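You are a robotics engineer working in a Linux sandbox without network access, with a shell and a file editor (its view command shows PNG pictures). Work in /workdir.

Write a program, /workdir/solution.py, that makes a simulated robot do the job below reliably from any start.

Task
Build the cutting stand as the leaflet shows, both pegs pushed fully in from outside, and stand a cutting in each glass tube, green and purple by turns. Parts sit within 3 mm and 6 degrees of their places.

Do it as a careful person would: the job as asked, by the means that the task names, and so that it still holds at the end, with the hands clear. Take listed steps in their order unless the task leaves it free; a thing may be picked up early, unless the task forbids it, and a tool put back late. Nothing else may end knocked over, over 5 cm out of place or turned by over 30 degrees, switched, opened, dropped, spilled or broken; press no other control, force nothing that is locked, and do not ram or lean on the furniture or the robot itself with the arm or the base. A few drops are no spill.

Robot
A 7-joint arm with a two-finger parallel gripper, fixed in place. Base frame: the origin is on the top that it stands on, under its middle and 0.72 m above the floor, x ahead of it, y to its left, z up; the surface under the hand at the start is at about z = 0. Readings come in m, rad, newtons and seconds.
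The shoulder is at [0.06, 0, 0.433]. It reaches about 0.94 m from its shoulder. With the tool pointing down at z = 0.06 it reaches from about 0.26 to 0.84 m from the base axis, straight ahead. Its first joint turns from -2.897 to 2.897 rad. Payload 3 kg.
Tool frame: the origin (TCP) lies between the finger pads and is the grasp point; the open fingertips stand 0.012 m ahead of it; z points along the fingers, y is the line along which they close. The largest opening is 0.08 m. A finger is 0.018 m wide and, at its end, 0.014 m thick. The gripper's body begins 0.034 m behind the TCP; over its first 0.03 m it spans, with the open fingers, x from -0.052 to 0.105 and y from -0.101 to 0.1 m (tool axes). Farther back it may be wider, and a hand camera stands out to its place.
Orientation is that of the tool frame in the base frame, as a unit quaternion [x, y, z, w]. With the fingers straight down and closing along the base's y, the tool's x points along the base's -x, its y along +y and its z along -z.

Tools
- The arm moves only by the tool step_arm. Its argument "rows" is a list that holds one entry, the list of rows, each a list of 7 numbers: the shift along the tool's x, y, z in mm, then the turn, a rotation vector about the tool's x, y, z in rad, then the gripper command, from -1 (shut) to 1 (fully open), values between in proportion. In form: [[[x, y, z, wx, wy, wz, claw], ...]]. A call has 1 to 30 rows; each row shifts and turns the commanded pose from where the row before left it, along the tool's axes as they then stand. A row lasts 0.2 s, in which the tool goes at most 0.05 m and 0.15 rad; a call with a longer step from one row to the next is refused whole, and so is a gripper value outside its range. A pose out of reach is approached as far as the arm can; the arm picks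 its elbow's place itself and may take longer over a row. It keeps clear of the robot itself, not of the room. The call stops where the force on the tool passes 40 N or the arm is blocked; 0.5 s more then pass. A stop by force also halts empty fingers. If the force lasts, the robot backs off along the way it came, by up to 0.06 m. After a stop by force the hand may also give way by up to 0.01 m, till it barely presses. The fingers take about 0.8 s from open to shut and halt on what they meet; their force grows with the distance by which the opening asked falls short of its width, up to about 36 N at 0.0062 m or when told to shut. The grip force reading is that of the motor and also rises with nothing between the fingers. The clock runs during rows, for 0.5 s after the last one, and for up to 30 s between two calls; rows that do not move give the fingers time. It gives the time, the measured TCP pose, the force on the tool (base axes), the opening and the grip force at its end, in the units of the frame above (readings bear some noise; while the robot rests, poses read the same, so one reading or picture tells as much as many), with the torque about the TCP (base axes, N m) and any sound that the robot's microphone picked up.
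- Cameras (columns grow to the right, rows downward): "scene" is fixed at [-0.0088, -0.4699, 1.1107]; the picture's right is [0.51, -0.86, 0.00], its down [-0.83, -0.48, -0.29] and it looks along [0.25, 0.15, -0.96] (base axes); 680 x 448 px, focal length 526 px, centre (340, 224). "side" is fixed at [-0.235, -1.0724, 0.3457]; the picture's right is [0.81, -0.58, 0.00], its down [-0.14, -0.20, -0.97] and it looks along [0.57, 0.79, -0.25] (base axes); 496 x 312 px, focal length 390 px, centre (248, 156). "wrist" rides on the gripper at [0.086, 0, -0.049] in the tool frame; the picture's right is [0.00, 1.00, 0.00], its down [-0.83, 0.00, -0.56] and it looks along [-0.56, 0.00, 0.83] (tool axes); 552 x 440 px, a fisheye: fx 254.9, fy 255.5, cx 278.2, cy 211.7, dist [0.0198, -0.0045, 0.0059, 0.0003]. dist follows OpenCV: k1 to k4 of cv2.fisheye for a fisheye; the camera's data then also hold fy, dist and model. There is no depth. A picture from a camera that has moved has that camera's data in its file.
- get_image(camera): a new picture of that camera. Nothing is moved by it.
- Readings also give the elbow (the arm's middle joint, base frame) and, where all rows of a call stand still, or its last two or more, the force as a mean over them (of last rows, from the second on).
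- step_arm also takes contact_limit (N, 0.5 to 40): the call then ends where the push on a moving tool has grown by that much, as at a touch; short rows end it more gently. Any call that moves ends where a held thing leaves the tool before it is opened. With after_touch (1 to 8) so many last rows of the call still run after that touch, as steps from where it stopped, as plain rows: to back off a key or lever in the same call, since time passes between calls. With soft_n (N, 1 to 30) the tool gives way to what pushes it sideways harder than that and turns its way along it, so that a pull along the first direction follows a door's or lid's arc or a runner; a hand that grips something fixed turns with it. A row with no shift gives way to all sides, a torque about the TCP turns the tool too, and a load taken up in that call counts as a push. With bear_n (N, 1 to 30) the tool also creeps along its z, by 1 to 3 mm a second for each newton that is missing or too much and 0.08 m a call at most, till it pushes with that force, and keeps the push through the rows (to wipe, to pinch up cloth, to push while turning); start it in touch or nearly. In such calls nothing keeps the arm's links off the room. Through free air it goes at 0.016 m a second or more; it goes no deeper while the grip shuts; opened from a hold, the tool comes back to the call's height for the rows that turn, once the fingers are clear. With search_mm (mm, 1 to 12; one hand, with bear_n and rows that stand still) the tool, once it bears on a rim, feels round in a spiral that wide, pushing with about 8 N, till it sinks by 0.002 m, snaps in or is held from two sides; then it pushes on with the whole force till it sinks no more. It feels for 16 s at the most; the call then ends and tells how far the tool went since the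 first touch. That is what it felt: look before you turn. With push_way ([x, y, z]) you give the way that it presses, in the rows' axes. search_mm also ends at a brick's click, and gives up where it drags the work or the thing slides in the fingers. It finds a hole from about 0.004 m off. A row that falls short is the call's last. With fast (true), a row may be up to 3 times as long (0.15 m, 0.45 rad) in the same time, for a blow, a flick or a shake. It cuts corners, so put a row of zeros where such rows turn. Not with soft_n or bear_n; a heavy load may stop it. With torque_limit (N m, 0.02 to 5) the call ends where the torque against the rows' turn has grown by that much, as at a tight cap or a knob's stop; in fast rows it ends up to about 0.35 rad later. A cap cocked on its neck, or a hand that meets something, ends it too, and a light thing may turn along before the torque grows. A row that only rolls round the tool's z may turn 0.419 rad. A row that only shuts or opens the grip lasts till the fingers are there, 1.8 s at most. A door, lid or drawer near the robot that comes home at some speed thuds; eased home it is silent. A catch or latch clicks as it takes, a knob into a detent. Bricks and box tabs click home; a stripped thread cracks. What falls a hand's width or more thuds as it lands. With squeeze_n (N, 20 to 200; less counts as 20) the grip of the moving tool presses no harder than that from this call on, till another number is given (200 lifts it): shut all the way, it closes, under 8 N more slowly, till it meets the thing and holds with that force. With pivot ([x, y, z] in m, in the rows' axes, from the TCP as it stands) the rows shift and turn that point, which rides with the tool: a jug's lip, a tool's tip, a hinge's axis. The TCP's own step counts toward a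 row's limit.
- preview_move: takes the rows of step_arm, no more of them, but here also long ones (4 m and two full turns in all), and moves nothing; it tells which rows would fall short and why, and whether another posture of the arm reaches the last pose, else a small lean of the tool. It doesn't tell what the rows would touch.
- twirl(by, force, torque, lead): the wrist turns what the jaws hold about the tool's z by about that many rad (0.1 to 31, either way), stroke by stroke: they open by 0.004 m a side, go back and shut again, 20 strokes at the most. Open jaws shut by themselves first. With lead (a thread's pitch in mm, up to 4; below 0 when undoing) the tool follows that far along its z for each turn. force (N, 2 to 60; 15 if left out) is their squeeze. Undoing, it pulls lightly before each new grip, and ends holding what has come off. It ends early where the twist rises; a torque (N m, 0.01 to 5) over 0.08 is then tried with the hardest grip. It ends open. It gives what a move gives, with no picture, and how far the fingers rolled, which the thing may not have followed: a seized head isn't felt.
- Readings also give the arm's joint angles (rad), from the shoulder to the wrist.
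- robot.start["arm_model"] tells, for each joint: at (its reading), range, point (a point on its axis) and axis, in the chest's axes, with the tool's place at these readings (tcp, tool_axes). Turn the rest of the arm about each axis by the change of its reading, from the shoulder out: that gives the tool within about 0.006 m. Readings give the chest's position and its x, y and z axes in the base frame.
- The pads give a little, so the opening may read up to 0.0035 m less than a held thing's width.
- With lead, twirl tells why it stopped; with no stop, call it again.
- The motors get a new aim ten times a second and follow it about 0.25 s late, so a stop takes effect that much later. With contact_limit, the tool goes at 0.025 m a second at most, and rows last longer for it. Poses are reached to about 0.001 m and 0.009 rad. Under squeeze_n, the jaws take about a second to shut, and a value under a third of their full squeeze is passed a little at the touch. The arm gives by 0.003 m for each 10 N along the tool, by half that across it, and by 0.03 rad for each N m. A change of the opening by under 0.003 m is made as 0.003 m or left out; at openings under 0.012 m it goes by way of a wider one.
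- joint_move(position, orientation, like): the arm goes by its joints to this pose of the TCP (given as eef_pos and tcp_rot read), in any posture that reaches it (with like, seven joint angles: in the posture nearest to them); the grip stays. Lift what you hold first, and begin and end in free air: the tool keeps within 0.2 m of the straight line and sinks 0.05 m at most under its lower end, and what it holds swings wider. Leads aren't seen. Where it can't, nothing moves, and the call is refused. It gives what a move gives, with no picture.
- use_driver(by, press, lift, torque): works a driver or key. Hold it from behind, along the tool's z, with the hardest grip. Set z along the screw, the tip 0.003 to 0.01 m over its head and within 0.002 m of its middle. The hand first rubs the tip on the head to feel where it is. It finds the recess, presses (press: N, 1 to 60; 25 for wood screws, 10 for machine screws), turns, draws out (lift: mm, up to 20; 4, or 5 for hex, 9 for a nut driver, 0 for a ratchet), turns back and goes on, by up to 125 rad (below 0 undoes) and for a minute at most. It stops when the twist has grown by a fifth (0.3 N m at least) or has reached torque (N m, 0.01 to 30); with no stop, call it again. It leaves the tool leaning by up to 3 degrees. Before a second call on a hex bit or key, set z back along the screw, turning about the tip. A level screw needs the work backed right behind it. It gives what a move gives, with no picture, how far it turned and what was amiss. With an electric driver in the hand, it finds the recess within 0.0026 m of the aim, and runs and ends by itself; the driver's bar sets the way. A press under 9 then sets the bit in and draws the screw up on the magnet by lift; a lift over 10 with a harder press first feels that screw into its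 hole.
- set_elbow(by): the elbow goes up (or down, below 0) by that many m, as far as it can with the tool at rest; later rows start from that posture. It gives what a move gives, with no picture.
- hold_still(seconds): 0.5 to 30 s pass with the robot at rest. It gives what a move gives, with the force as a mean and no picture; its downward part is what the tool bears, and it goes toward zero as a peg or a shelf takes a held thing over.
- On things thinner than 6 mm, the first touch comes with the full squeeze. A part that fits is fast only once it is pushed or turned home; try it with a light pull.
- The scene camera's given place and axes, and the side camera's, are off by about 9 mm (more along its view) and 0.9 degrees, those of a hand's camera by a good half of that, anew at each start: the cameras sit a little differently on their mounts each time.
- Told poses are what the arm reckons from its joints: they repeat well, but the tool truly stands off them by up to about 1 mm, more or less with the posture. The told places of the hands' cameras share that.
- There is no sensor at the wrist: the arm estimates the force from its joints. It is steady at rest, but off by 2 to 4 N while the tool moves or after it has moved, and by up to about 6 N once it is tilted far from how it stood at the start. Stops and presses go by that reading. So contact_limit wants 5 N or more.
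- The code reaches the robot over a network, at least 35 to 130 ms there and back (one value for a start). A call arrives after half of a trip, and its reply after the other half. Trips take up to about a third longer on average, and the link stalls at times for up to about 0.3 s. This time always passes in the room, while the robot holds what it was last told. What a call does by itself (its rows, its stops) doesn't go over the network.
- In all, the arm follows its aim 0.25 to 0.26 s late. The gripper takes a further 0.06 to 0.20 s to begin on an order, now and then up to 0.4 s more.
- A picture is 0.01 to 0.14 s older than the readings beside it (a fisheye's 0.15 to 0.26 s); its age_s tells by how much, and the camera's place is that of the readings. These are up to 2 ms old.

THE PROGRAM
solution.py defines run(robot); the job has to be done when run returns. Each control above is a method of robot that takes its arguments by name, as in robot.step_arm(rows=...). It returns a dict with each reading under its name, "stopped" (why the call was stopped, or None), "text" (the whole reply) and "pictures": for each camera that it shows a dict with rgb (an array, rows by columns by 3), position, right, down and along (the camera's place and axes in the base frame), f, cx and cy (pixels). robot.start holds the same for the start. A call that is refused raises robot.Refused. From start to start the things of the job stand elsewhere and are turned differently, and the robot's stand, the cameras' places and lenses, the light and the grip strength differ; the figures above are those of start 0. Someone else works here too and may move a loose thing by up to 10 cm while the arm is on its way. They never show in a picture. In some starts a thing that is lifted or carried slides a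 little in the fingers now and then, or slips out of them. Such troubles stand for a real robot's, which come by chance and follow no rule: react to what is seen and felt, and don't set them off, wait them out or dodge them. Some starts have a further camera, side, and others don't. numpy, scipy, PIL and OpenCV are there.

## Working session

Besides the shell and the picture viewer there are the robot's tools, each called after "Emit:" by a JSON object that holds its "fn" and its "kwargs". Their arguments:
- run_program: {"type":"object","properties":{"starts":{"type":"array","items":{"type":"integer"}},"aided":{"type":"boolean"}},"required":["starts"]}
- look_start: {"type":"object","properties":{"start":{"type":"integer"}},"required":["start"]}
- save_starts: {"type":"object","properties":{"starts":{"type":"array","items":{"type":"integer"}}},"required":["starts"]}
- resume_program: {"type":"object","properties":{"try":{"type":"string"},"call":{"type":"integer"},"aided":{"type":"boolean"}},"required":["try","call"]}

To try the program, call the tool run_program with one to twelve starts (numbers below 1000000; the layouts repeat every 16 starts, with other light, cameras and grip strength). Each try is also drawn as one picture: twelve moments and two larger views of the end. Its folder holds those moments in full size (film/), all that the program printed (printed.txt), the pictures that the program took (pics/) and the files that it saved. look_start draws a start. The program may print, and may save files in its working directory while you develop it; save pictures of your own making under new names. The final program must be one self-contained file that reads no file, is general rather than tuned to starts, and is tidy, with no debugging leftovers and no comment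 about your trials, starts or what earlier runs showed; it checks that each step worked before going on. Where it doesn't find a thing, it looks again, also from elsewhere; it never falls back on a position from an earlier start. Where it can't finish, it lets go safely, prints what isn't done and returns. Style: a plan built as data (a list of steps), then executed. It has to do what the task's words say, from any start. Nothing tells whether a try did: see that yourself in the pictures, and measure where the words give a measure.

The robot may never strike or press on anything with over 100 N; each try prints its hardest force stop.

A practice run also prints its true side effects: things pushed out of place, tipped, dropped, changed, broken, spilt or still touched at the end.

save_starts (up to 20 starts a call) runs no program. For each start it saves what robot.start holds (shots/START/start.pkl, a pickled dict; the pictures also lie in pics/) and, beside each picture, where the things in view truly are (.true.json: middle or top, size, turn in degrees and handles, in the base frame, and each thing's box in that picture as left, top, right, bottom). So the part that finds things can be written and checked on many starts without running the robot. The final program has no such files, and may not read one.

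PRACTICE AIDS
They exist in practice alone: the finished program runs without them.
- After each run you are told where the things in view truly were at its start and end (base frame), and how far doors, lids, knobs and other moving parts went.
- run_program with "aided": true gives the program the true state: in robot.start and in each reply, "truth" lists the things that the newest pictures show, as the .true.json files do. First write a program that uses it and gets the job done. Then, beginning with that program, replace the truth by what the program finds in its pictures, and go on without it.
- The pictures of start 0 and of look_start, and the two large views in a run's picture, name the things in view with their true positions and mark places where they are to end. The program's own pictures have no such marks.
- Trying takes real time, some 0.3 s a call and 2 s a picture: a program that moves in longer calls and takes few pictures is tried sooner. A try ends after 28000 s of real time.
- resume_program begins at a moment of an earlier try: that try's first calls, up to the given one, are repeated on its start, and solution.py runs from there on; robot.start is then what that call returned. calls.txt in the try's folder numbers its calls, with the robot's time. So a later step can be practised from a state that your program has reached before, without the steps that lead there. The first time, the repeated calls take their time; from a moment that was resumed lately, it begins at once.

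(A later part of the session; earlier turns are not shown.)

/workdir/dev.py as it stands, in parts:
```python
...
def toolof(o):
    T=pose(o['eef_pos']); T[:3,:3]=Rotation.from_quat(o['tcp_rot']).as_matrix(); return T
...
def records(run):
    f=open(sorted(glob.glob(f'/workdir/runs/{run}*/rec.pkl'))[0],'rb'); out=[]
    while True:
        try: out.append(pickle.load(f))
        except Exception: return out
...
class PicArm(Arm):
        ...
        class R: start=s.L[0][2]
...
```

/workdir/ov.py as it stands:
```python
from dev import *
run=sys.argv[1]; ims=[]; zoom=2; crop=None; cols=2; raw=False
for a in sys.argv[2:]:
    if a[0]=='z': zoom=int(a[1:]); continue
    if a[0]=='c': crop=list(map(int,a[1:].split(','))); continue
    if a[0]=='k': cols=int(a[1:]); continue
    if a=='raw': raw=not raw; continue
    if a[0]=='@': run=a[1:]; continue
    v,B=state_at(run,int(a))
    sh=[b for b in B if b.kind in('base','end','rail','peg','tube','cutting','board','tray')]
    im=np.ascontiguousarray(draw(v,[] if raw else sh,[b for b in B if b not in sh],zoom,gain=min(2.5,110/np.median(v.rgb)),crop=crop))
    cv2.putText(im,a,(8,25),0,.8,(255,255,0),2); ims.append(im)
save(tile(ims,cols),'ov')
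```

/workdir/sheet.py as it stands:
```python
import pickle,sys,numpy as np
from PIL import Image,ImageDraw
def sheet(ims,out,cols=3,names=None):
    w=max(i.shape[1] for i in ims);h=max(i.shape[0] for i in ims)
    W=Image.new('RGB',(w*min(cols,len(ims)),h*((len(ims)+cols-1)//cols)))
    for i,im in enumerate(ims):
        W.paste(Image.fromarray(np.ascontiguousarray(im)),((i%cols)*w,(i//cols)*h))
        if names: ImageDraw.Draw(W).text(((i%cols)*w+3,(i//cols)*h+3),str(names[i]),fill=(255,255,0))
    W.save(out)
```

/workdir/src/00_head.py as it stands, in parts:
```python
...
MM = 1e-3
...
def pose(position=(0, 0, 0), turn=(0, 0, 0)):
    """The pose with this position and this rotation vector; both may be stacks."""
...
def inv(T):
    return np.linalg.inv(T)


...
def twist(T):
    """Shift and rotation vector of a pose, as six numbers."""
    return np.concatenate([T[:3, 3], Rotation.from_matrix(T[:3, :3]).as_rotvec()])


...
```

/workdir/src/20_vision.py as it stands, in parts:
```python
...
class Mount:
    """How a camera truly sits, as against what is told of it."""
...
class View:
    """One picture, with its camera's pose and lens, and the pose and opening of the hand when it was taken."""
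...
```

View /workdir/v/ov.png

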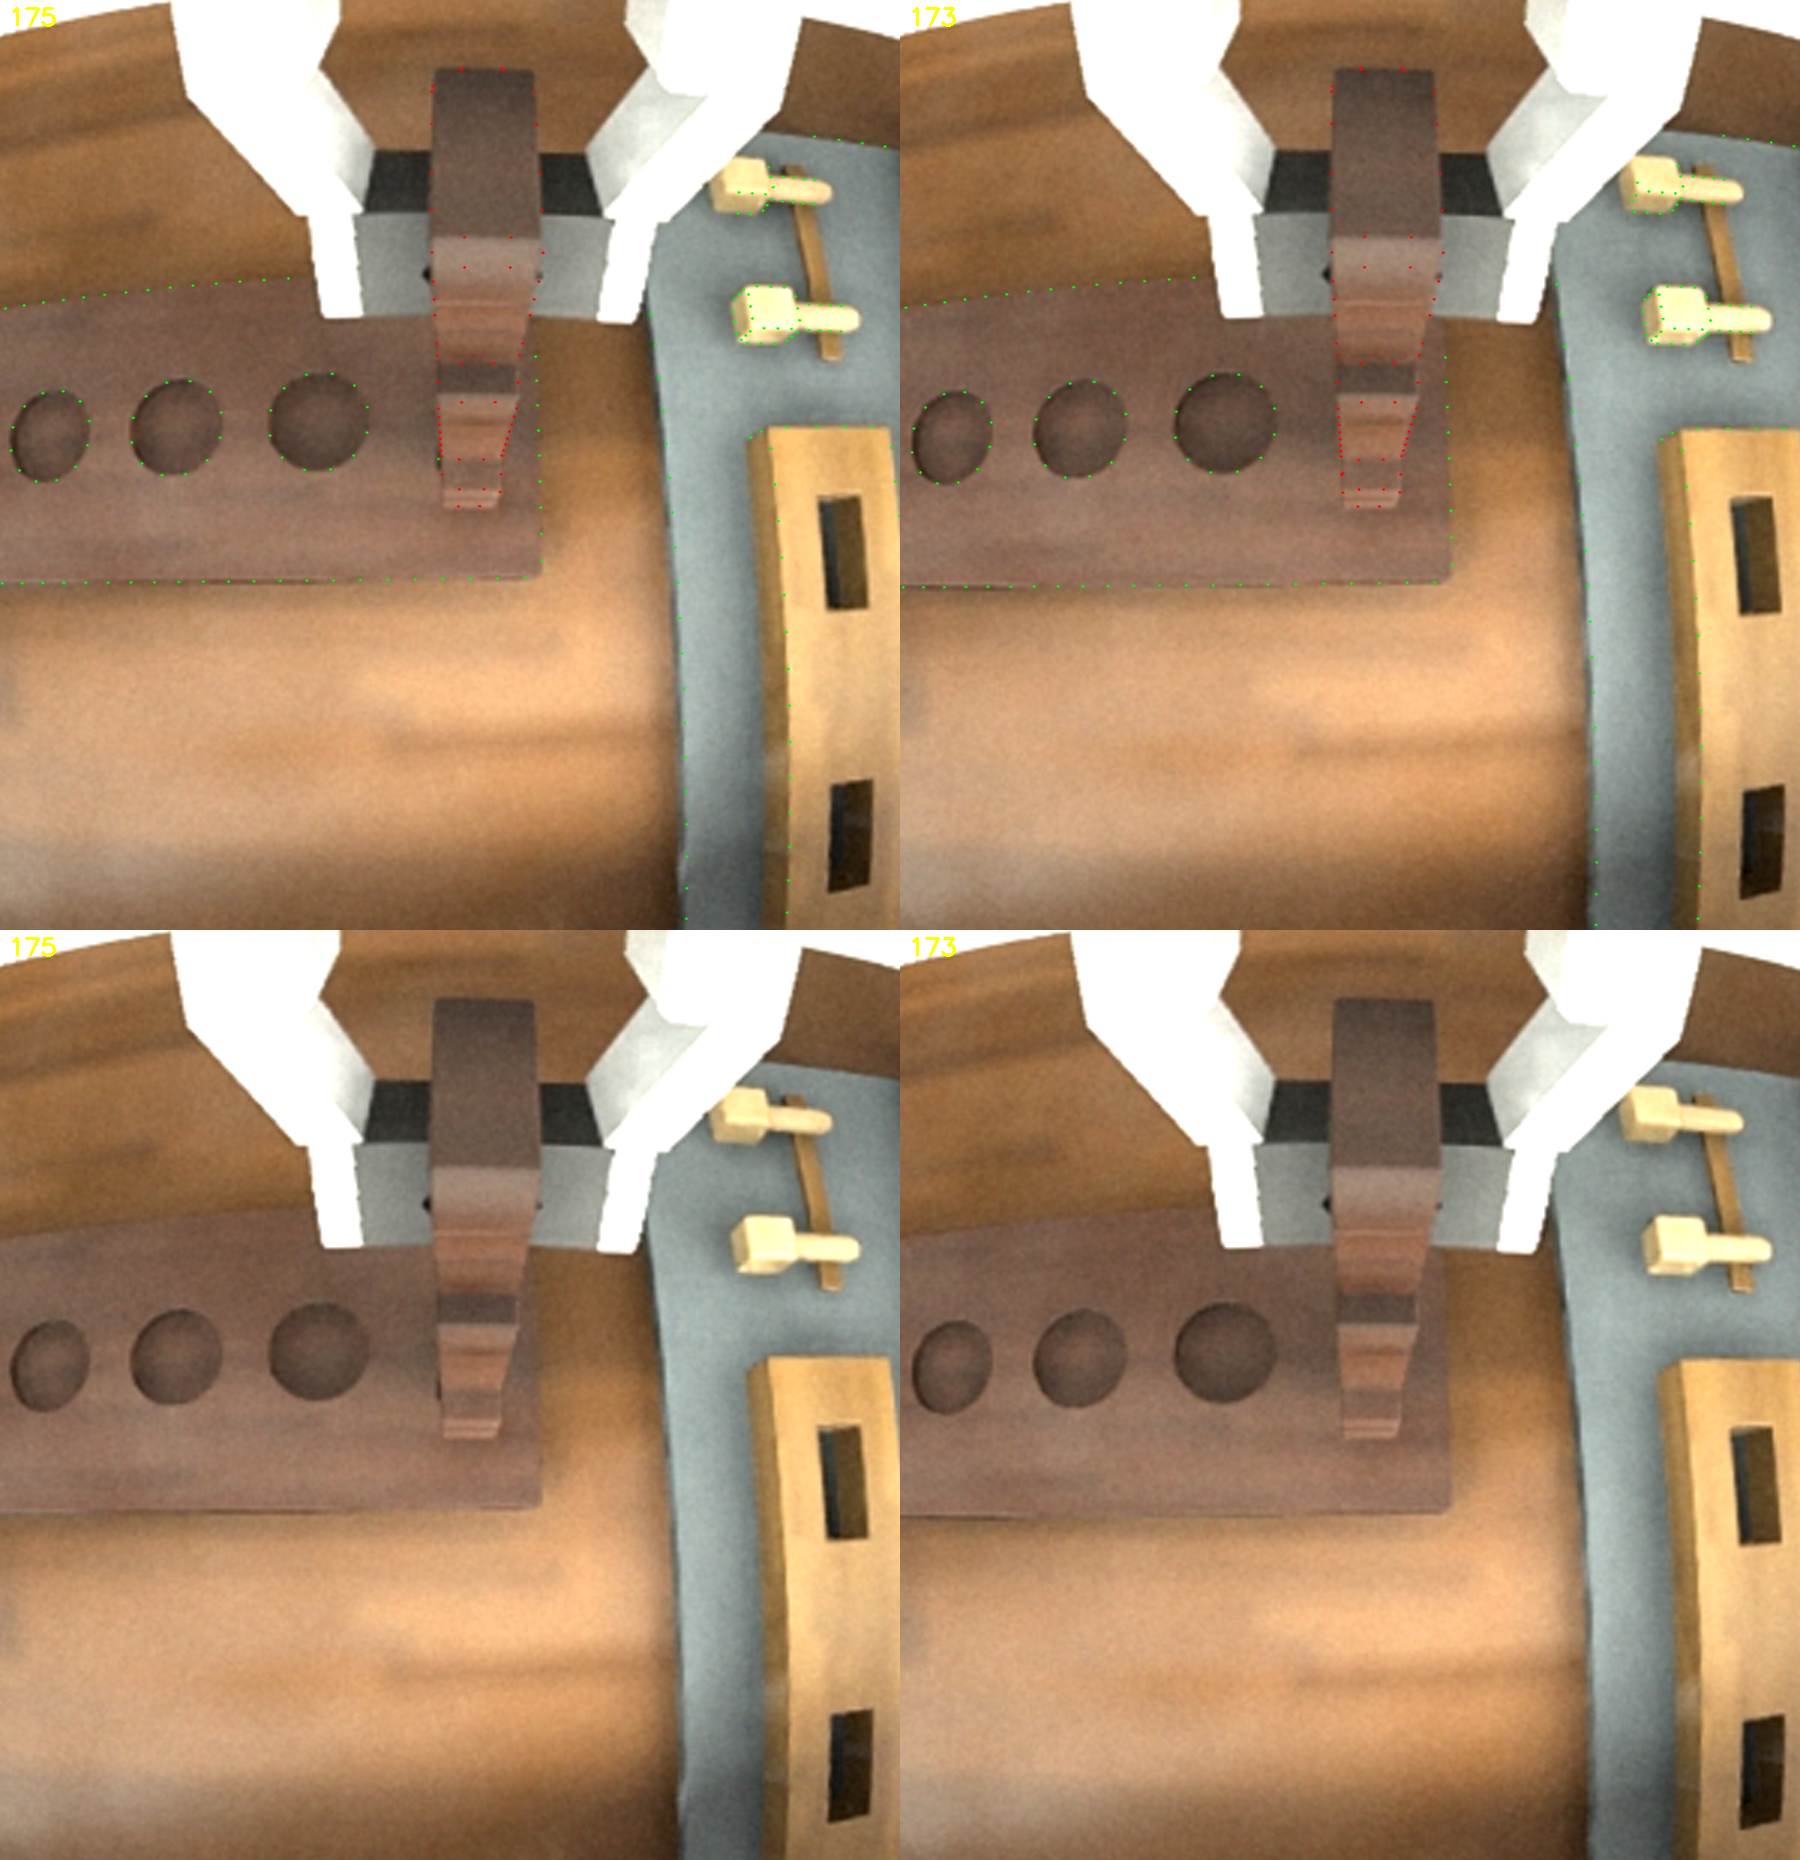

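```bash
cd /workdir && for s in 5 3 7; do echo START $s; grep -v measure runs/008_start$s/printed.txt | cut -c1-200 | sed 's/stopped in row.*got/STOP/' | head -75; done
```

```text
START 5
[26] === step end t 54.1 cpu 29
[26] take end 0.1 [  0.   0.  86. 180.  15.  90.]
[29] recognise end Match(share=0.9310867579188198, count=64) [  5.09 -89.23  26.04   0.07   0.05  90.28]
[31] width 0.012 off [-0.34 -0.46  0.08 -0.27 -0.09 -0.23]
[37]   above 18.0 (0, 0) [[-0.05, 0.26, 0.44]] [-0.2   0.1  -0.16]
[39]   above 18.0 (0, 0) [[-0.64, -0.61, -0.34]] [ 0.13 -0.24  0.38]
[41]   above 18.0 (0, 0) [[-0.04, 0.33, 0.52]] [ 0.25 -0.28 -0.1 ]
[43]   above 18.0 (0, 0) [[-0.22, 0.48, -1.74]] [-0.27  0.02 -0.07]
[45]   inside [[0.66, -0.22, 0.32]] [-2.2  1.2  1.2]
[47]   home [[0.62, -0.5, -0.02]] [0.1 2.4 3.7]
[51] placed end [-0.19  0.13 -0.02 -0.05 -0.05  0.38]
[51] === step end t 91.7 cpu 30
[51] take end 0.4 [  0.   0.  86. 180. -30. -90.]
[54] recognise end Match(share=0.8181233809807815, count=29) [ 84.92 -90.1   26.02   0.17  -0.01  89.51]
[56] width 0.012 off [ 0.26  0.08 -0.33  0.36  0.08  0.18]
[62]   above 18.0 (0, 0) [[-0.42, -0.6, -0.04]] [ 0.37 -0.01  0.04]
[64]   above 18.0 (0, 0) [[-0.17, 0.35, -0.4]] [-0.33 -0.13  0.24]
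[66]   above 18.0 (0, 0) [[0.61, 0.3, 0.14]] [-0.05  0.29  0.27]
[68]   above 18.0 (0, 0) [[-0.45, 0.51, 0.77]] [ 0.05 -0.18 -0.08]
  [69] t=117.3 step_arm stopped: STOP F=[-1.4, 0.6, 1.6]
[71]   inside [[-0.66, -0.74, 6.3]] [-1.4  0.7  1.2]
[73]   above 18.0 (0, 0) [[0.08, 1.0, 0.41]] [-0.05 -0.17 -0.08]
[75]   above 18.0 (0, 0) [[-0.23, -0.59, -1.03]] [-0.09  0.01  0.12]
[77]   above 18.0 (0, 0) [[1.36, -0.4, 0.25]] [0.2  0.45 0.17]
[79]   above 18.0 (0, 0) [[-0.53, 0.79, 0.19]] [-0.09  0.05  0.09]
  [80] t=126.0 step_arm stopped: STOP F=[-0.7, 0.0, 1.7]
[82]   inside [[-0.44, 0.68, 6.07]] [-0.7  0.   1.4]
[84]   above 18.0 (0.6, 0) [[-0.02, -0.25, -0.73]] [-0.37  0.11  0.41]
[86]   above 18.0 (0.6, 0) [[0.18, 0.67, 0.46]] [ 0.11 -0.34 -0.32]
[88]   above 18.0 (0.6, 0) [[-0.21, 0.53, -0.32]] [-0.32  0.52 -0.28]
[90]   above 18.0 (0.6, 0) [[0.87, -0.33, -0.03]] [0.24 0.17 0.33]
  [91] t=134.7 step_arm stopped: STOP F=[-0.1, -0.5, 2.0
[93]   inside [[0.77, -1.33, 5.44]] [ 0.1 -0.4  1.7]
[95]   above 18.0 (-0.6, 0) [[-0.53, 1.55, 1.19]] [ 0.15 -0.34 -0.41]
[97]   above 18.0 (-0.6, 0) [[0.12, -0.68, -0.21]] [ 0.01  0.44 -0.04]
[99]   above 18.0 (-0.6, 0) [[-0.02, 0.21, -0.11]] [ 0.16 -0.3   0.02]
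  [100] t=141.7 step_arm stopped: STOP F=[-0.3, -0.7, 0.
[102]   inside [[-0.72, -0.8, 6.0]] [-0.4 -0.6 -0.2]
[104]   above 18.0 (0, 0.7) [[-0.16, 0.52, 0.35]] [-0.16 -0.07  0.11]
[106]   above 18.0 (0, 0.7) [[0.07, 0.27, -0.27]] [-0.12  0.08  0.24]
[108]   above 18.0 (0, 0.7) [[0.86, -0.2, 0.32]] [ 0.13  0.47 -0.41]
[110]   above 18.0 (0, 0.7) [[-0.43, -0.6, 0.1]] [ 0.48 -0.29  0.11]
  [111] t=150.6 step_arm stopped: STOP F=[-0.6, -0.6, 1.
[113]   inside [[-0.3, -0.34, 6.46]] [-0.5 -0.8  0.8]
[115]   above 18.0 (0, -0.7) [[-0.38, -0.31, -0.62]] [ 0.16 -0.08  0.35]
[117]   above 18.0 (0, -0.7) [[-0.54, 0.37, 0.62]] [ 0.03 -0.17 -0.26]
[119]   above 18.0 (0, -0.7) [[0.96, 0.26, 0.05]] [-0.37  0.3  -0.19]
[121]   above 18.0 (0, -0.7) [[0.37, 0.04, -0.43]] [0.05 0.07 0.42]
  [122] t=159.3 step_arm stopped: STOP F=[-1.7, 1.7, 2.1
[124]   inside [[0.25, -0.03, 6.4]] [-1.6  1.7  1.9]
[126]   above 18.0 (1.2, 0) [[0.65, 0.58, 0.21]] [-0.26  0.23  0.11]
[128]   above 18.0 (1.2, 0) [[-0.66, -1.0, -0.38]] [ 0.28 -0.1   0.19]
[130]   above 18.0 (1.2, 0) [[0.53, -0.07, 0.09]] [-0.17  0.24  0.24]
[132]   above 18.0 (1.2, 0) [[-0.4, -0.27, 0.48]] [ 0.34 -0.14 -0.43]
  [133] t=167.9 step_arm stopped: STOP F=[0.5, 0.0, 2.0]
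[135]   inside [[-0.25, 0.16, 6.38]] [0.6 0.1 1.9]
[137]   above 18.0 (-1.2, 0) [[-0.14, -0.34, 0.1]] [ 0.22 -0.1   0.15]
[139]   above 18.0 (-1.2, 0) [[0.28, 0.18, -0.67]] [-0.28  0.09 -0.05]
[141]   above 18.0 (-1.2, 0) [[0.25, 0.02, 0.02]] [-0.12  0.1  -0.11]
[143]   above 18.0 (-1.2, 0) [[-0.56, 0.12, 0.74]] [ 0.14 -0.21 -0.16]
  [144] t=176.6 step_arm stopped: STOP F=[-1.5, 0.2, 0.2
[146]   inside [[-0.3, -0.1, 6.39]] [-1.6  0.2  0.3]
[148]   above 18.0 (0.6, 0.7) [[-0.17, 0.11, -0.93]] [-0.14  0.17  0.04]
  [149] t=180.2 step_arm stopped: STOP F=[-0.2, 0.5, 0.4
[151]   inside [[-0.21, 0.39, 6.15]] [-0.3  0.6  0.3]
[153]   above 18.0 (-0.6, -0.7) [[0.05, 0.61, 0.34]] [-0.12  0.18 -0.01]
[155]   above 18.0 (-0.6, -0.7) [[0.43, -0.82, -0.58]] [ 0.23 -0.05 -0.05]
[157]   above 18.0 (-0.6, -0.7) [[-0.39, 1.19, -0.28]] [-0.65 -0.08 -0.17]
[159]   above 18.0 (-0.6, -0.7) [[-0.27, -0.04, 0.44]] [ 0.41 -0.01 -0.27]
  [160] t=188.9 step_arm stopped: STOP F=[-0.4, 0.9, 0.9
[162]   inside [[0.25, -1.16, 6.06]] [-0.3  0.9  0.6]
[164]   above 18.0 (0.6, -0.7) [[-0.27, -0.0, -0.13]] [-0.1   0.05 -0.42]
[166]   above 18.0 (0.6, -0.7) [[0.47, 0.45, 0.44]] [-0.03  0.14  0.09]
[168]   above 18.0 (0.6, -0.7) [[-0.2, -0.53, -0.59]] [ 0.14  0.12 -0.  ]
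[170]   above 18.0 (0.6, -0.7) [[0.83, -0.35, -0.03]] [-0.05  0.22  0.06]
START 3
[26] === step end t 55.4 cpu 29
[26] take end 0.7 [  0.   0.  86. 180.  15.  90.]
[29] recognise end Match(share=0.8024019410368055, count=64) [  5.26 -90.05  26.26  -0.24   0.17  89.88]
[31] width 0.0119 off [ 0.22  0.21 -0.09 -0.06  0.3   0.04]
[37]   above 18.0 (0, 0) [[-0.4, 0.39, -0.19]] [ 0.61  0.06 -0.38]
[39]   above 18.0 (0, 0) [[-0.04, 0.14, -0.58]] [-0.12 -0.17 -0.02]
[41]   inside [[-0.09, -0.31, 0.48]] [ 2.2  1.7 -2.1]
  [42] t=86.3 step_arm stopped: STOP F=[1.3, -1.5, -1.1]
[44]   home [[0.01, 0.45, -0.37]] [ 1.4 -1.4 -1.3]
[48] placed end [ 0.04 -0.2   0.02  0.13  0.06 -0.13]
[48] === step end t 92.8 cpu 30
[48] take end 0.8 [  0.   0.  86. 180.  45.  90.]
[51] recognise end Match(share=0.8233383468145298, count=57) [ 85.01 -89.25  26.68   0.1   -0.12  91.32]
[53] width 0.0119 off [-0.35 -0.26 -0.49 -0.2   0.09 -0.17]
[59]   above 18.0 (0, 0) [[-0.29, 1.31, 0.55]] [-0.73 -0.1   0.16]
[61]   above 18.0 (0, 0) [[0.01, -0.44, 0.05]] [-0.18  0.06 -0.23]
[63]   above 18.0 (0, 0) [[0.55, 0.67, -0.31]] [-0.09  0.05  0.31]
[65]   above 18.0 (0, 0) [[-0.11, -0.52, -0.01]] [ 0.21  0.21 -0.22]
  [66] t=117.1 step_arm stopped: STOP F=[4.8, 1.4, -4.2]
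[68]   inside [[-0.88, -1.1, 5.98]] [ 4.6  1.3 -4.3]
[70]   above 18.0 (0, 0) [[0.17, 1.44, 0.16]] [-0.84  0.12  0.18]
[72]   above 18.0 (0, 0) [[-0.01, -1.01, 0.58]] [-0.16  0.03 -0.24]
[74]   above 18.0 (0, 0) [[0.22, -0.04, -0.15]] [-0.07  0.11  0.18]
[76]   inside [[-0.23, 2.13, 0.09]] [ 5.   1.5 -3.1]
  [77] t=126.8 step_arm stopped: STOP F=[3.5, -1.0, -2.1
[79]   home [[-0.1, 2.72, 1.03]] [ 3.6 -1.  -2.5]
[83] placed end [ 0.07 -0.06 -0.01  0.01  0.1  -0.18]
[83] === step lower rail t 133.2 cpu 31
[83] take lower rail 1.4 [ 24.     0.     6.03 180.   -20.     0.  ]
[87] recognise lower rail Match(share=0.9319044726330842, count=214) [-0.29 -0.11 20.64 -0.18  0.02 -0.06]
[89] width 0.0558 off [ 0.07  0.74 -0.61 -0.22  0.15  0.19]
[96]   above 77.0 (0, 0) [[-0.33, -0.16, -0.23], [-0.32, -0.41, 0.89]] [ 0.46 -0.27  0.06]
[98]   above 77.0 (0, 0) [[-0.15, 0.33, 0.39], [-0.15, 0.25, 0.07]] [-0.21  0.08  0.02]
[100]   above 77.0 (0, 0) [[0.4, -0.37, 0.22], [0.4, -0.63, -0.17]] [-0.26  0.09  0.06]
[102]   above 77.0 (0, 0) [[0.01, 0.65, 0.72], [0.01, 0.42, -0.32]] [0.18 0.25 0.06]
[104]   inside [[0.13, -0.22, -1.41], [0.14, -0.32, 0.16]] [ 0.5 -0.1 -0.6]
[106]   above 42.0 (0, 0) [[-0.36, -0.05, 1.03], [-0.35, -0.31, -0.01]] [0.12 0.25 0.06]
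[108]   above 42.0 (0, 0) [[0.34, 0.28, 0.54], [0.34, 0.07, 0.26]] [0.06 0.07 0.05]
[110]   above 42.0 (0, 0) [[-0.81, -0.94, -0.55], [-0.8, 0.93, -0.86]] [-0.4   0.08 -0.45]
[112]   above 42.0 (0, 0) [[0.29, 0.35, -0.21], [0.3, -0.15, 1.46]] [ 0.21 -0.41  0.12]
[114]   inside [[0.35, 0.31, 0.39], [0.35, -0.01, -0.07]] [ 1.9  0.3 -2.3]
  [115] t=176.2 step_arm stopped: STOP F=[0.7, -0.2, -0.
[117]   home [[0.79, 0.11, 0.71], [0.79, -0.05, 0.33]] [ 0.7 -0.2 -0.5]
[121] placed lower rail [-0.49  0.02  0.14 -0.03  0.03  0.04]
[121] === step top rail t 183.0 cpu 32
[121] take top rail 0.8 [ 24.     0.     4.97 180.   -10.     0.  ]
[125] recognise top rail Match(share=0.9661105480329142, count=183) [-0.31 86.82 20.19 -0.07 -0.03 -0.04]
[127] width 0.0558 off [-0.24  0.65  0.01 -0.03 -0.4   0.34]
[134]   above 35.0 (0, 0) [[-0.26, -0.2, 0.08], [-0.26, 0.01, 0.18]] [-0.08 -0.03 -0.05]
[136]   above 35.0 (0, 0) [[0.59, 0.29, -0.04], [0.59, 0.45, 0.03]] [-0.12 -0.02 -0.04]
[138]   above 35.0 (0, 0) [[-0.41, 0.12, 0.07], [-0.4, -1.53, -0.24]] [0.12 0.08 0.4 ]
[140]   above 35.0 (0, 0) [[0.08, -0.06, -0.43], [0.09, 0.94, -0.48]] [ 0.13  0.01 -0.24]
[142]   inside [[0.11, 0.57, -0.51], [0.11, -0.54, -0.02]] [ 2.4  0.2 -2.1]
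  [143] t=215.1 step_arm stopped: STOP F=[-0.2, 0.6, 0.4
[145]   home [[-0.09, 0.35, 0.29], [-0.09, -0.19, 0.21]] [0.  0.4 0.1]
[149] placed top rail [-0.1  -0.08  0.04  0.01  0.04  0.05]
[149] === step peg t 221.5 cpu 34
[149] take peg 1.7 [-17.28   0.     8.85 180.   -15.     0.  ]
[154] recognise peg Match(share=0.9822313458688797, count=31) [-112.08  -92.96   15.37    0.01    0.03   89.79]
[156] width 0.0132 off [ 0.19  0.43 -0.03 -0.19 -0.04 -0.33]
[164]   above 23 (0, 0) [[-0.54, 0.35, 0.83]] [0.08 0.17 0.11]
[166]   above 23 (0, 0) [[-0.03, -0.24, -0.58]] [0.05 0.35 0.14]
[168]   above 23 (0, 0) [[-0.52, -0.36, 1.0]] [-0.34  0.12  0.4 ]
[170]   above 23 (0, 0) [[-0.4, 0.26, 0.37]] [ 0.32 -0.45  0.  ]
[172]   inside [[0.46, 0.31, -0.85]] [ 1.6  2.7 -1.3]
[174]   home [[-1.62, 0.21, -1.29]] [ 1.4  1.9 -1.3]
[178] placed peg [ 0.18  0.08 -0.01 -0.45 -0.01 -0.93]
[178] === step peg t 260.6 cpu 34
[178] take peg 4.0 [-17.     0.     8.85 180.    15.     0.  ]
[182] recognise peg Match(share=0.8295101982851824, count=30) [-67.24 -93.17  15.32   0.05  -0.11  89.18]
[184] width 0.0132 off [-0.28  0.36  0.22  0.15  0.16 -0.28]
  [190] t=284.1 step_arm stopped: STOP F=[1.0, -0.6, -1.
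[192]   above 23 (0, 0) [[-1.1, 0.22, 0.96]] [-0.04  0.71  0.06]
[194]   above 23 (0, 0) [[-1.18, 0.38, -0.51]] [ 0.    0.07 -0.02]
[196]   above 23 (0, 0) [[-0.24, 0.01, -0.65]] [0.02 0.03 0.03]
START 7
[27] === step end t 58.8 cpu 28
[27] take end 0.0 [  0.   0.  86. 180.   0.  90.]
[31] recognise end Match(share=0.8933377899229527, count=66) [ 85.33 -89.64  25.41  -0.04   0.1   90.07]
[33] width 0.0119 off [ 0.53 -0.87 -0.47  0.09  0.04  0.11]
[40]   above 18.0 (0, 0) [[-0.41, -0.29, 0.26]] [-0.01 -0.14  0.14]
[42]   above 18.0 (0, 0) [[0.09, -0.18, 0.06]] [-0.12 -0.07  0.2 ]
  [43] t=91.6 step_arm stopped: STOP F=[-0.7, -0.1, -0.5
[45]   inside [[0.32, -0.65, 5.91]] [-1.3 -0.2  0.1]
[47]   above 18.0 (0, 0) [[0.04, -0.46, 0.18]] [-0.    0.05  0.2 ]
[49]   above 18.0 (0, 0) [[-0.25, 1.06, 0.05]] [-0.39 -0.29 -0.21]
[51]   above 18.0 (0, 0) [[0.36, 0.4, 0.02]] [0.26 0.18 0.34]
[53]   above 18.0 (0, 0) [[-0.38, -0.8, -0.08]] [-0.01 -0.11 -0.21]
[55]   inside [[-0.41, 0.33, 0.15]] [ 0.4  0.6 -0.2]
  [56] t=102.8 step_arm stopped: STOP F=[-0.1, 0.6, 1.5]
[58]   home [[-0.29, 1.01, -0.06]] [-0.2  0.6  1. ]
[62] placed end [ 0.07 -0.03  0.01 -0.01  0.05 -0.73]
[62] === step end t 109.0 cpu 29
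[62] take end 1.2 [  0.   0.  86. 180.   0.  90.]
[65] recognise end Match(share=0.9024356192711628, count=66) [  5.43 -90.18  25.42   0.1    0.03  89.52]
[67] width 0.0119 off [ 0.23 -0.37  0.38 -0.04 -0.01 -0.08]
  [69] REFUSED joint_move: it found no way there; nothing moved
  [71] REFUSED joint_move: it found no way there; nothing moved
  [72] REFUSED joint_move: it found no way there; nothing moved
  [74] REFUSED joint_move: it found no way there; nothing moved
  [75] REFUSED joint_move: it found no way there; nothing moved
[81]   above 18.0 (0, 0) [[0.64, 0.01, -0.63]] [ 0.56 -0.18 -0.17]
[83]   above 18.0 (0, 0) [[0.02, 0.04, -0.85]] [ 0.18 -0.13  0.25]
[85]   inside [[-0.61, -0.5, -0.55]] [-0.3  1.6 -0.3]
[87]   home [[-0.2, 0.54, -0.82]] [ 0.5  1.  -0.8]
[91] placed end [-0.12  0.01 -0.03 -0.01 -0.15 -0.09]
[91] === step lower rail t 151.4 cpu 30
[91] take lower rail 1.4 [-24.     0.     6.03 180.   -20.   180.  ]
[95] recognise lower rail Match(share=0.9194587940718696, count=167) [ 0.06  0.16 20.1  -0.03  0.    0.01]
[97] width 0.0556 off [ 0.05 -0.52  0.14 -0.09 -0.26 -0.21]
[104]   above 77.0 (0, 0) [[-0.28, -1.17, 0.94], [-0.29, 0.13, -0.45]] [0.35 0.34 0.32]
[106]   above 77.0 (0, 0) [[0.25, -0.7, -0.12], [0.24, 0.66, -0.35]] [-0.05  0.06  0.33]
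[108]   above 77.0 (0, 0) [[0.01, 0.33, 0.17], [0.0, -0.5, -0.24]] [-0.02  0.1  -0.2 ]
[110]   above 77.0 (0, 0) [[-0.16, 0.39, -0.42], [-0.17, -0.46, 0.48]] [ 0.29 -0.22 -0.21]
[112]   inside [[0.64, -1.1, 1.98], [0.5, 0.32, -6.06]] [1.1 1.5 0.9]
  [113] t=184.0 step_arm stopped: STOP F=[0.8, 2.5, -2.4
[115]   above 42.0 (0, 0) [[2.43, -1.74, 30.52], [1.9, 0.39, 14.91]] [-0.2   3.79  0.52]
[117]   above 42.0 (0, 0) [[-2.49, 1.44, 4.12], [-2.56, 0.04, -1.68]] [-0.14  1.41 -0.34]
[119]   above 42.0 (0, 0) [[-0.33, -0.08, 0.36], [-0.33, -0.66, 1.74]] [ 0.05 -0.34 -0.14]
[121]   above 42.0 (0, 0) [[0.44, 0.44, -0.24], [0.44, -0.61, -0.43]] [ 0.57  0.05 -0.25]
[123]   inside [[0.31, -0.25, 0.03], [0.3, 0.5, -1.25]] [-0.3  1.  -0.6]
  [124] t=194.9 step_arm stopped: STOP F=[0.6, 1.0, -0.4
[126]   home [[-0.3, -0.49, 2.82], [-0.31, -0.2, 1.97]] [0.4 0.9 0.2]
Traceback (most recent call last):
  File "solution.py", line 1690, in run
    _run(_Rec(robot))
    ~~~~^^^^^^^^^^^^^
  File "solution.py", line 1650, in run
    carry_out(worker, step)
    ~~~~~~~~~^^^^^^^^^^^^^^
  File "solution.py", line 1639, in carry_out
    worker.place(take.part, take.grip, seat, step)
    ~~~~~~~~~~~~^^^^^^^^^^^^^^^^^^^^^^^^^^^^^^^^^^
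  File "solution.py", line 1596, in place
    self.insert(part, goal, unit(way[-1]), step.mouths)
    ~~~~~~~~~~~^^^^^^^^^^^^^^^^^^^^^^^^^^^^^^^^^^^^^^^^
  File "solution.py", line 1583, in insert
    raise Trouble(f"the {part.name} doesn't go home")
<run_path>.Trouble: the lower rail doesn't go home

real 259 cpu 31
```

```bash
cd /workdir && python ov.py 008_start14 c150,130,410,400 z2 k4 157 166 168 170 174 194 196 198 @008_start3 170 172 174 178 189 196 200 203
```

```text
(no output)
```

```bash
cd /workdir && cat > t18.py <<'E'
from dev import *
for run in ('008_start5','008_start14'):
    L=records(run); rows=[]
    def precise(n):
        # pose after call n, precise if followed by wrist picture
        o=L[n][2]; T=toolof(o)
        if n+1<len(L) and L[n+1][0]=='get_image' and L[n+1][1]['camera']=='wrist':
            return View(L[n+1][2]['pictures']['wrist'],Mount(),T,.01).tool
        return T
    last=None
    for n in range(1,len(L)):
        name,k,o=L[n]
        if name=='get_image' or isinstance(o,str): continue
        T=precise(n)
        if name=='step_arm' and last is not None and n>33 and n<110 and not o['stopped']:
            C=last.copy(); R=np.array(k['rows'][0])
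            for r in R: C=C@pose(r[:3]*MM,r[3:6])
            d=twist(inv(C)@T); m=twist(inv(last)@C)
            if np.abs(R[:,:6]).max()>0: print(run[-2:],n,len(R),k.get('contact_limit'),'move',(m[:3]*1e3).round(1),np.degrees(m[3:]).round(2),'err',(d[:3]*1e3).round(2),np.degrees(d[3:]).round(2),'F',o['force'],'dq',np.round(np.array(o['joint angles'])-q,3))
        last=T; q=np.array(o['joint angles'])
E
python t18.py
```

```text
t5 36 7 10 move [ 8.4 -0.1 28.2] [-0.12  0.03 -0.18] err [-0.03  0.51 -0.36] [ 0.12 -0.03  0.2 ] F [1.2, -0.3, 0.8] dq [ 0.003  0.067 -0.003 -0.017 -0.003 -0.048 -0.007]
t5 38 5 10 move [ 0.  -0.2  0.4] [-0.14  0.2  -0.13] err [0.36 0.14 0.18] [-0.3   0.19 -0.29] F [-0.9, 0.1, 0.0] dq [ 0.006  0.    -0.005 -0.002 -0.013  0.     0.003]
t5 40 5 10 move [-0.4 -0.2 -0.2] [ 0.33 -0.13  0.31] err [-0.79 -0.36 -0.48] [-0.2   0.13  0.19] F [-0.8, -0.6, -1.8] dq [ 0.001 -0.002  0.001  0.002  0.004 -0.001  0.007]
t5 42 5 10 move [0.9 0.5 0.3] [ 0.25 -0.25 -0.17] err [ 0.41 -0.1   1.84] [ 0.05 -0.14  0.07] F [-0.2, -0.6, 0.3] dq [-0.008  0.007  0.006 -0.002  0.007 -0.002 -0.01 ]
t5 44 3 7 move [ 1.9 -0.3  7. ] [-0.03  0.27 -0.07] err [ 0.11  0.44 -0.29] [ 0.37  0.01 -0.02] F [-2.2, 1.2, 1.2] dq [ 0.     0.014  0.     0.     0.    -0.023 -0.004]
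t5 46 4 8 move [ 3.6  0.1 13.3] [ 0. -0. -0.] err [-0.01 -0.65 -1.66] [-0.02  0.04  0.02] F [0.1, 2.4, 3.7] dq [ 0.024  0.028 -0.025 -0.012  0.022 -0.014 -0.019]
t5 49 5 10 move [  0.1  -0.4 -60. ] [ 0. -0. -0.] err [-0.36  0.08  0.16] [ 0.08  0.08 -0.01] F [-0.1, 0.1, 0.3] dq [-0.021 -0.115  0.     0.002 -0.008  0.115  0.005]
t5 55 6 12 move [ 0.6  0.1 60. ] [-0.11 -0.1   0.59] err [ 0.48  0.09 -0.32] [ 0.18 -0.17 -0.12] F [-0.1, 1.1, 1.7] dq [-0.027  0.178  0.076  0.041  0.067 -0.227 -0.027]
t5 57 8 12 move [ 37.9  -0.6 -65.9] [ 0. -0. -0.] err [-0.08  0.11  0.53] [ 0.12 -0.08 -0.14] F [1.2, 0.3, -0.6] dq [ 0.014 -0.339 -0.012  0.058 -0.017  0.281  0.045]
t5 61 7 10 move [-15.7  -0.4  25.4] [-0.11  0.66 -0.33] err [ 0.29 -0.36  0.3 ] [-0.16 -0.26  0.17] F [-1.3, 1.2, 1.3] dq [-0.005  0.087  0.003 -0.023  0.026 -0.056 -0.037]
t5 63 5 10 move [-0.1  0.4 -0.1] [-0.03  0.37  0.03] err [-0.48  0.11  0.23] [0.11 0.32 0.04] F [1.2, 1.4, -0.3] dq [-0.002  0.007  0.    -0.01   0.     0.016 -0.001]
t5 65 5 10 move [ 0.4 -0.1 -0.2] [-0.23 -0.33  0.13] err [ 0.27 -0.13 -0.19] [-0.13  0.03 -0.35] F [0.3, 0.7, 1.8] dq [-0.001 -0.005  0.002  0.007  0.005 -0.007 -0.007]
t5 67 5 10 move [-0.3 -0.1  0. ] [ 0.11 -0.05  0.38] err [ 0.39  0.08 -0.04] [0.12 0.   0.16] F [-0.4, 0.3, 0.6] dq [ 0.005  0.    -0.004  0.    -0.002  0.     0.012]
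t5 72 5 10 move [ 2.   0.4 -2. ] [-0.4   0.01  0.35] err [ 0.65  0.4  -0.09] [ 0.15 -0.    0.06] F [0.8, 1.1, 1.0] dq [ 0.    -0.01   0.     0.005  0.005  0.003  0.005]
t5 74 5 10 move [-1.  -0.4 -0.1] [-0.11 -0.04 -0.16] err [-0.04 -0.08  0.08] [0.11 0.03 0.16] F [1.0, 0.6, 1.6] dq [ 0.     0.002 -0.002 -0.001 -0.001  0.    -0.001]
t5 76 5 10 move [ 1.2  0.2 -0.5] [-0.05 -0.09  0.11] err [-0.13  0.43 -0.04] [-0.29 -0.18 -0.28] F [0.3, 0.5, 0.7] dq [ 0.    -0.007  0.003  0.007  0.007 -0.007 -0.006]
t5 78 5 10 move [-0.1 -0.5  0.2] [0.31 0.19 0.38] err [-0.13 -0.57  0.45] [ 0.03  0.13 -0.17] F [0.3, 0.2, 0.0] dq [ 0.002  0.005 -0.005 -0.006 -0.006  0.007  0.006]
t5 83 5 10 move [ 1.2  1.  -2.7] [-0.18 -0.19  0.22] err [ 0.22 -0.25 -0.3 ] [ 0.17  0.19 -0.21] F [-1.0, 1.0, 0.6] dq [ 0.002 -0.007 -0.001  0.    -0.002  0.007  0.004]
t5 85 5 10 move [ 1.2  0.2 -0.2] [-0.11 -0.37  0.4 ] err [-0.23  0.76  0.02] [ 0.11 -0.    0.18] F [0.1, 0.9, 1.2] dq [ 0.005 -0.006  0.     0.005  0.002 -0.007  0.014]
t5 87 5 10 move [-1.  -0.8 -0. ] [-0.14  0.11 -0.44] err [ 0.01 -1.18  0.17] [-0.45 -0.03  0.08] F [-0.3, -0.7, 0.3] dq [-0.009  0.     0.001  0.003  0.01  -0.003 -0.021]
t5 89 5 10 move [ 0.2  1.1 -0.2] [ 0.58 -0.33  0.01] err [0.17 0.33 0.7 ] [-0.09 -0.07 -0.29] F [-1.0, 0.4, 1.6] dq [ 0.009  0.    -0.001 -0.001 -0.01  -0.006  0.008]
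t5 94 5 10 move [ 2.8 -2.1 -2.5] [-0.41  0.1   0.56] err [ 0.92 -0.29  0.14] [ 0.03 -0.05  0.17] F [-1.2, 1.5, 0.8] dq [-0.001 -0.015 -0.002  0.014  0.007  0.003  0.005]
t5 96 5 10 move [-2.2 -0.   0.1] [-0.08  0.15 -0.52] err [-0.62 -0.34 -0.12] [-0.29 -0.03 -0.26] F [1.1, 0.6, 1.6] dq [-0.007  0.005  0.002 -0.007  0.004  0.    -0.023]
t5 98 5 10 move [0.7 0.7 0.2] [ 0.4  -0.    0.19] err [0.39 0.38 0.25] [ 0.22 -0.11  0.15] F [-1.2, 0.1, -0.9] dq [ 0.01   0.    -0.003  0.    -0.009  0.002  0.02 ]
t5 103 5 10 move [ 2.3  0.6 -2.2] [-0.39  0.35 -0.1 ] err [ 0.32 -0.03 -0.27] [ 0.13  0.05 -0.05] F [-0.1, 1.3, 2.2] dq [-0.002 -0.007  0.002  0.002  0.003  0.011 -0.003]
t5 105 5 10 move [-0.4  0.   0.2] [-0.12 -0.16  0.05] err [ 0.26 -0.04  0.21] [ 0.12  0.16 -0.05] F [0.9, 1.0, 1.4] dq [ 0.     0.    -0.002  0.     0.002  0.    -0.002]
t5 107 5 10 move [ 0.1  0.1 -0.3] [-0.06 -0.12  0.24] err [ 0.02 -0.07 -0.14] [-0.55 -0.2  -0.02] F [-0.1, 0.4, -0.2] dq [-0.001 -0.004  0.002  0.007  0.011 -0.011 -0.005]
t5 109 5 10 move [-0.2 -0.   0.2] [ 0.61  0.12 -0.12] err [-0.01  0.02  0.1 ] [ 0.24 -0.19  0.02] F [-0.3, 0.3, -0.7] dq [ 0.008  0.002 -0.004 -0.004 -0.016  0.004  0.014]
14 36 7 10 move [ 8.5 -0.3 29. ] [0.02 0.02 0.06] err [ 0.74 -0.04  0.15] [-0.02 -0.01 -0.06] F [-1.3, -0.3, 0.6] dq [-0.005  0.069  0.003 -0.021 -0.007 -0.047 -0.01 ]
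14 38 5 10 move [-0.1  0.  -0.3] [ 0.04 -0.65  0.09] err [-0.3   0.02  0.14] [ 0.23 -0.04  0.35] F [-0.7, 1.8, 0.2] dq [-0.011  0.     0.011  0.     0.012  0.    -0.005]
14 40 5 10 move [ 0.6 -0.  -0.1] [-0.28  0.39 -0.32] err [0.52 0.28 0.08] [-0.02  0.3  -0.13] F [-1.1, 1.2, 0.8] dq [ 0.007  0.    -0.009  0.    -0.014  0.     0.005]
14 42 5 10 move [-0.4 -0.1 -0.6] [ 0.2  -0.82  0.15] err [-0.16 -0.12  0.24] [-0.2  -0.25 -0.09] F [-1.0, 0.3, 1.1] dq [-0.015  0.004  0.014 -0.006  0.01   0.012 -0.012]
14 44 3 7 move [ 2.4 -0.   8.9] [0.11 0.4  0.11] err [-0.07 -0.31  0.14] [ 0.11  0.02 -0.19] F [-0.7, 1.0, -0.7] dq [ 0.005  0.019 -0.004 -0.003 -0.005 -0.024  0.   ]
14 46 4 8 move [ 3.6  0.  12.8] [-0.  0.  0.] err [-0.87 -0.35 -2.1 ] [-0.03  0.09  0.07] F [-2.0, 0.7, 4.9] dq [ 0.001  0.028  0.    -0.012 -0.005 -0.016  0.001]
14 49 6 10 move [ -0.6  -0.  -60. ] [ 0. -0. -0.] err [0.98 0.63 1.57] [-0. -0. -0.] F [-0.7, 1.6, 0.8] dq [-0.039 -0.122  0.009  0.028 -0.013  0.098  0.007]
14 55 6 12 move [ 0.2  0.5 60.2] [-0.1  -0.07  0.23] err [-0.13 -0.1  -0.17] [-0.21  0.13  0.15] F [0.3, 1.3, 0.5] dq [ 0.011  0.211  0.12   0.002  0.295 -0.183 -0.187]
14 57 8 12 move [ 37.9  -0.1 -65.9] [-0.  0. -0.] err [-0.11 -0.38 -0.29] [ 0.11 -0.01  0.03] F [-0.2, 0.4, 0.1] dq [-0.028 -0.382 -0.068  0.094 -0.319  0.239  0.273]
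14 61 7 10 move [-15.   -0.   25.9] [-0.05  0.19 -0.26] err [ 0.45  0.81 -0.15] [ 0.31 -0.15 -0.22] F [0.7, 0.7, 0.6] dq [-0.01   0.103  0.021 -0.036  0.056 -0.05  -0.074]
14 63 3 7 move [-4.7 -0.1  8.1] [-0.44  0.15  0.32] err [-0.11 -0.18  0.26] [-0.2   0.15  0.25] F [-1.3, 0.5, 1.0] dq [-0.053  0.033  0.049 -0.007  0.022 -0.026 -0.021]
14 69 5 10 move [  0.3   0.8 -60. ] [0. 0. 0.] err [ 0.24  0.28 -0.37] [ 0.11 -0.02  0.03] F [-1.0, 0.9, 1.0] dq [-0.021 -0.158 -0.073  0.021 -0.164  0.131  0.112]
14 75 6 12 move [-0.1  0.7 59.4] [-0.16 -0.19  0.04] err [-0.05  0.13 -0.16] [-0.02 -0.22 -0.1 ] F [-0.1, 0.5, 1.0] dq [ 0.024  0.255 -0.017 -0.044 -0.001 -0.218 -0.002]
14 77 6 12 move [ 20.8   0.  -58.4] [0. 0. 0.] err [-0.57  0.35 -0.1 ] [-0.01  0.11  0.11] F [0.7, 0.6, 0.0] dq [-0.04  -0.292  0.052  0.11   0.014  0.183  0.006]
14 82 6 10 move [-8.2  0.1 23.9] [-0.   -0.04 -0.11] err [-0.04 -0.09 -0.25] [0.   0.04 0.13] F [-0.3, 1.3, 0.4] dq [ 0.     0.063  0.    -0.011 -0.007 -0.051  0.007]
14 84 5 10 move [-0.4  0.2  0.4] [ 0.05 -0.05 -0.1 ] err [ 0.51  0.14 -0.21] [ 0.12  0.09 -0.38] F [-0.7, 0.3, 0.1] dq [ 0.     0.     0.     0.    -0.005 -0.002 -0.003]
14 86 5 10 move [-0.4 -0.2  0.3] [-0.1  -0.16  0.36] err [-0.17 -0.14 -0.26] [-0.08  0.19  0.1 ] F [-0.5, 1.0, 0.3] dq [ 0.025  0.002 -0.024 -0.001  0.021  0.002 -0.007]
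14 88 5 10 move [0.3 0.2 0.1] [ 0.1  -0.12 -0.09] err [ 0.01 -0.15  0.09] [-0.1   0.12  0.1 ] F [-0.2, 1.3, 0.2] dq [ 0.    -0.002  0.001  0.     0.    -0.002  0.   ]
14 90 3 7 move [-2.9  0.2  8.2] [ 0.07 -0.19 -0.15] err [0.49 0.06 0.27] [ 0.24 -0.41 -0.26] F [1.0, 1.6, 0.7] dq [ 0.     0.017 -0.001  0.005 -0.009 -0.033  0.001]
14 92 6 10 move [-8.9 -0.  24.5] [-0.23  0.41  0.21] err [-0.49  0.76 -0.18] [-0.37 -0.08  0.15] F [0.1, -0.1, 1.0] dq [-0.007  0.074  0.005 -0.026  0.005 -0.037  0.002]
14 94 5 10 move [ 0.3 -0.4  0.3] [ 0.33  0.08 -0.03] err [ 0.84 -0.26  0.01] [-0.07  0.36  0.1 ] F [0.1, -0.1, 1.5] dq [ 0.003  0.    -0.004 -0.004 -0.005  0.009  0.005]
14 96 5 10 move [-0.4  0.1  0.1] [ 0.11 -0.48 -0.14] err [-0.6   0.22 -0.02] [ 0.21 -0.18 -0.27] F [0.0, 0.7, 1.1] dq [ 0.004 -0.002  0.     0.007 -0.007 -0.017  0.   ]
14 98 5 10 move [ 0.  -0.3 -0. ] [-0.15  0.24  0.22] err [-0.1  -0.17 -0.09] [-0.04 -0.18  0.22] F [0.1, 1.0, 0.7] dq [-0.004  0.     0.    -0.002  0.004  0.003  0.004]
14 100 3 7 move [-2.9  0.2  8.5] [ 0.02  0.17 -0.2 ] err [ 0.26 -0.07  0.7 ] [ 0.06  0.01 -0.08] F [-0.5, -0.4, 0.7] dq [ 0.     0.026  0.    -0.008 -0.004 -0.014  0.   ]
14 106 6 10 move [ -0.2  -0.1 -60. ] [ 0. -0.  0.] err [ 0.09  0.17 -0.15] [-0.  0. -0.] F [0.1, 0.4, 1.1] dq [-0.005 -0.116  0.016 -0.015  0.009  0.137 -0.006]
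```

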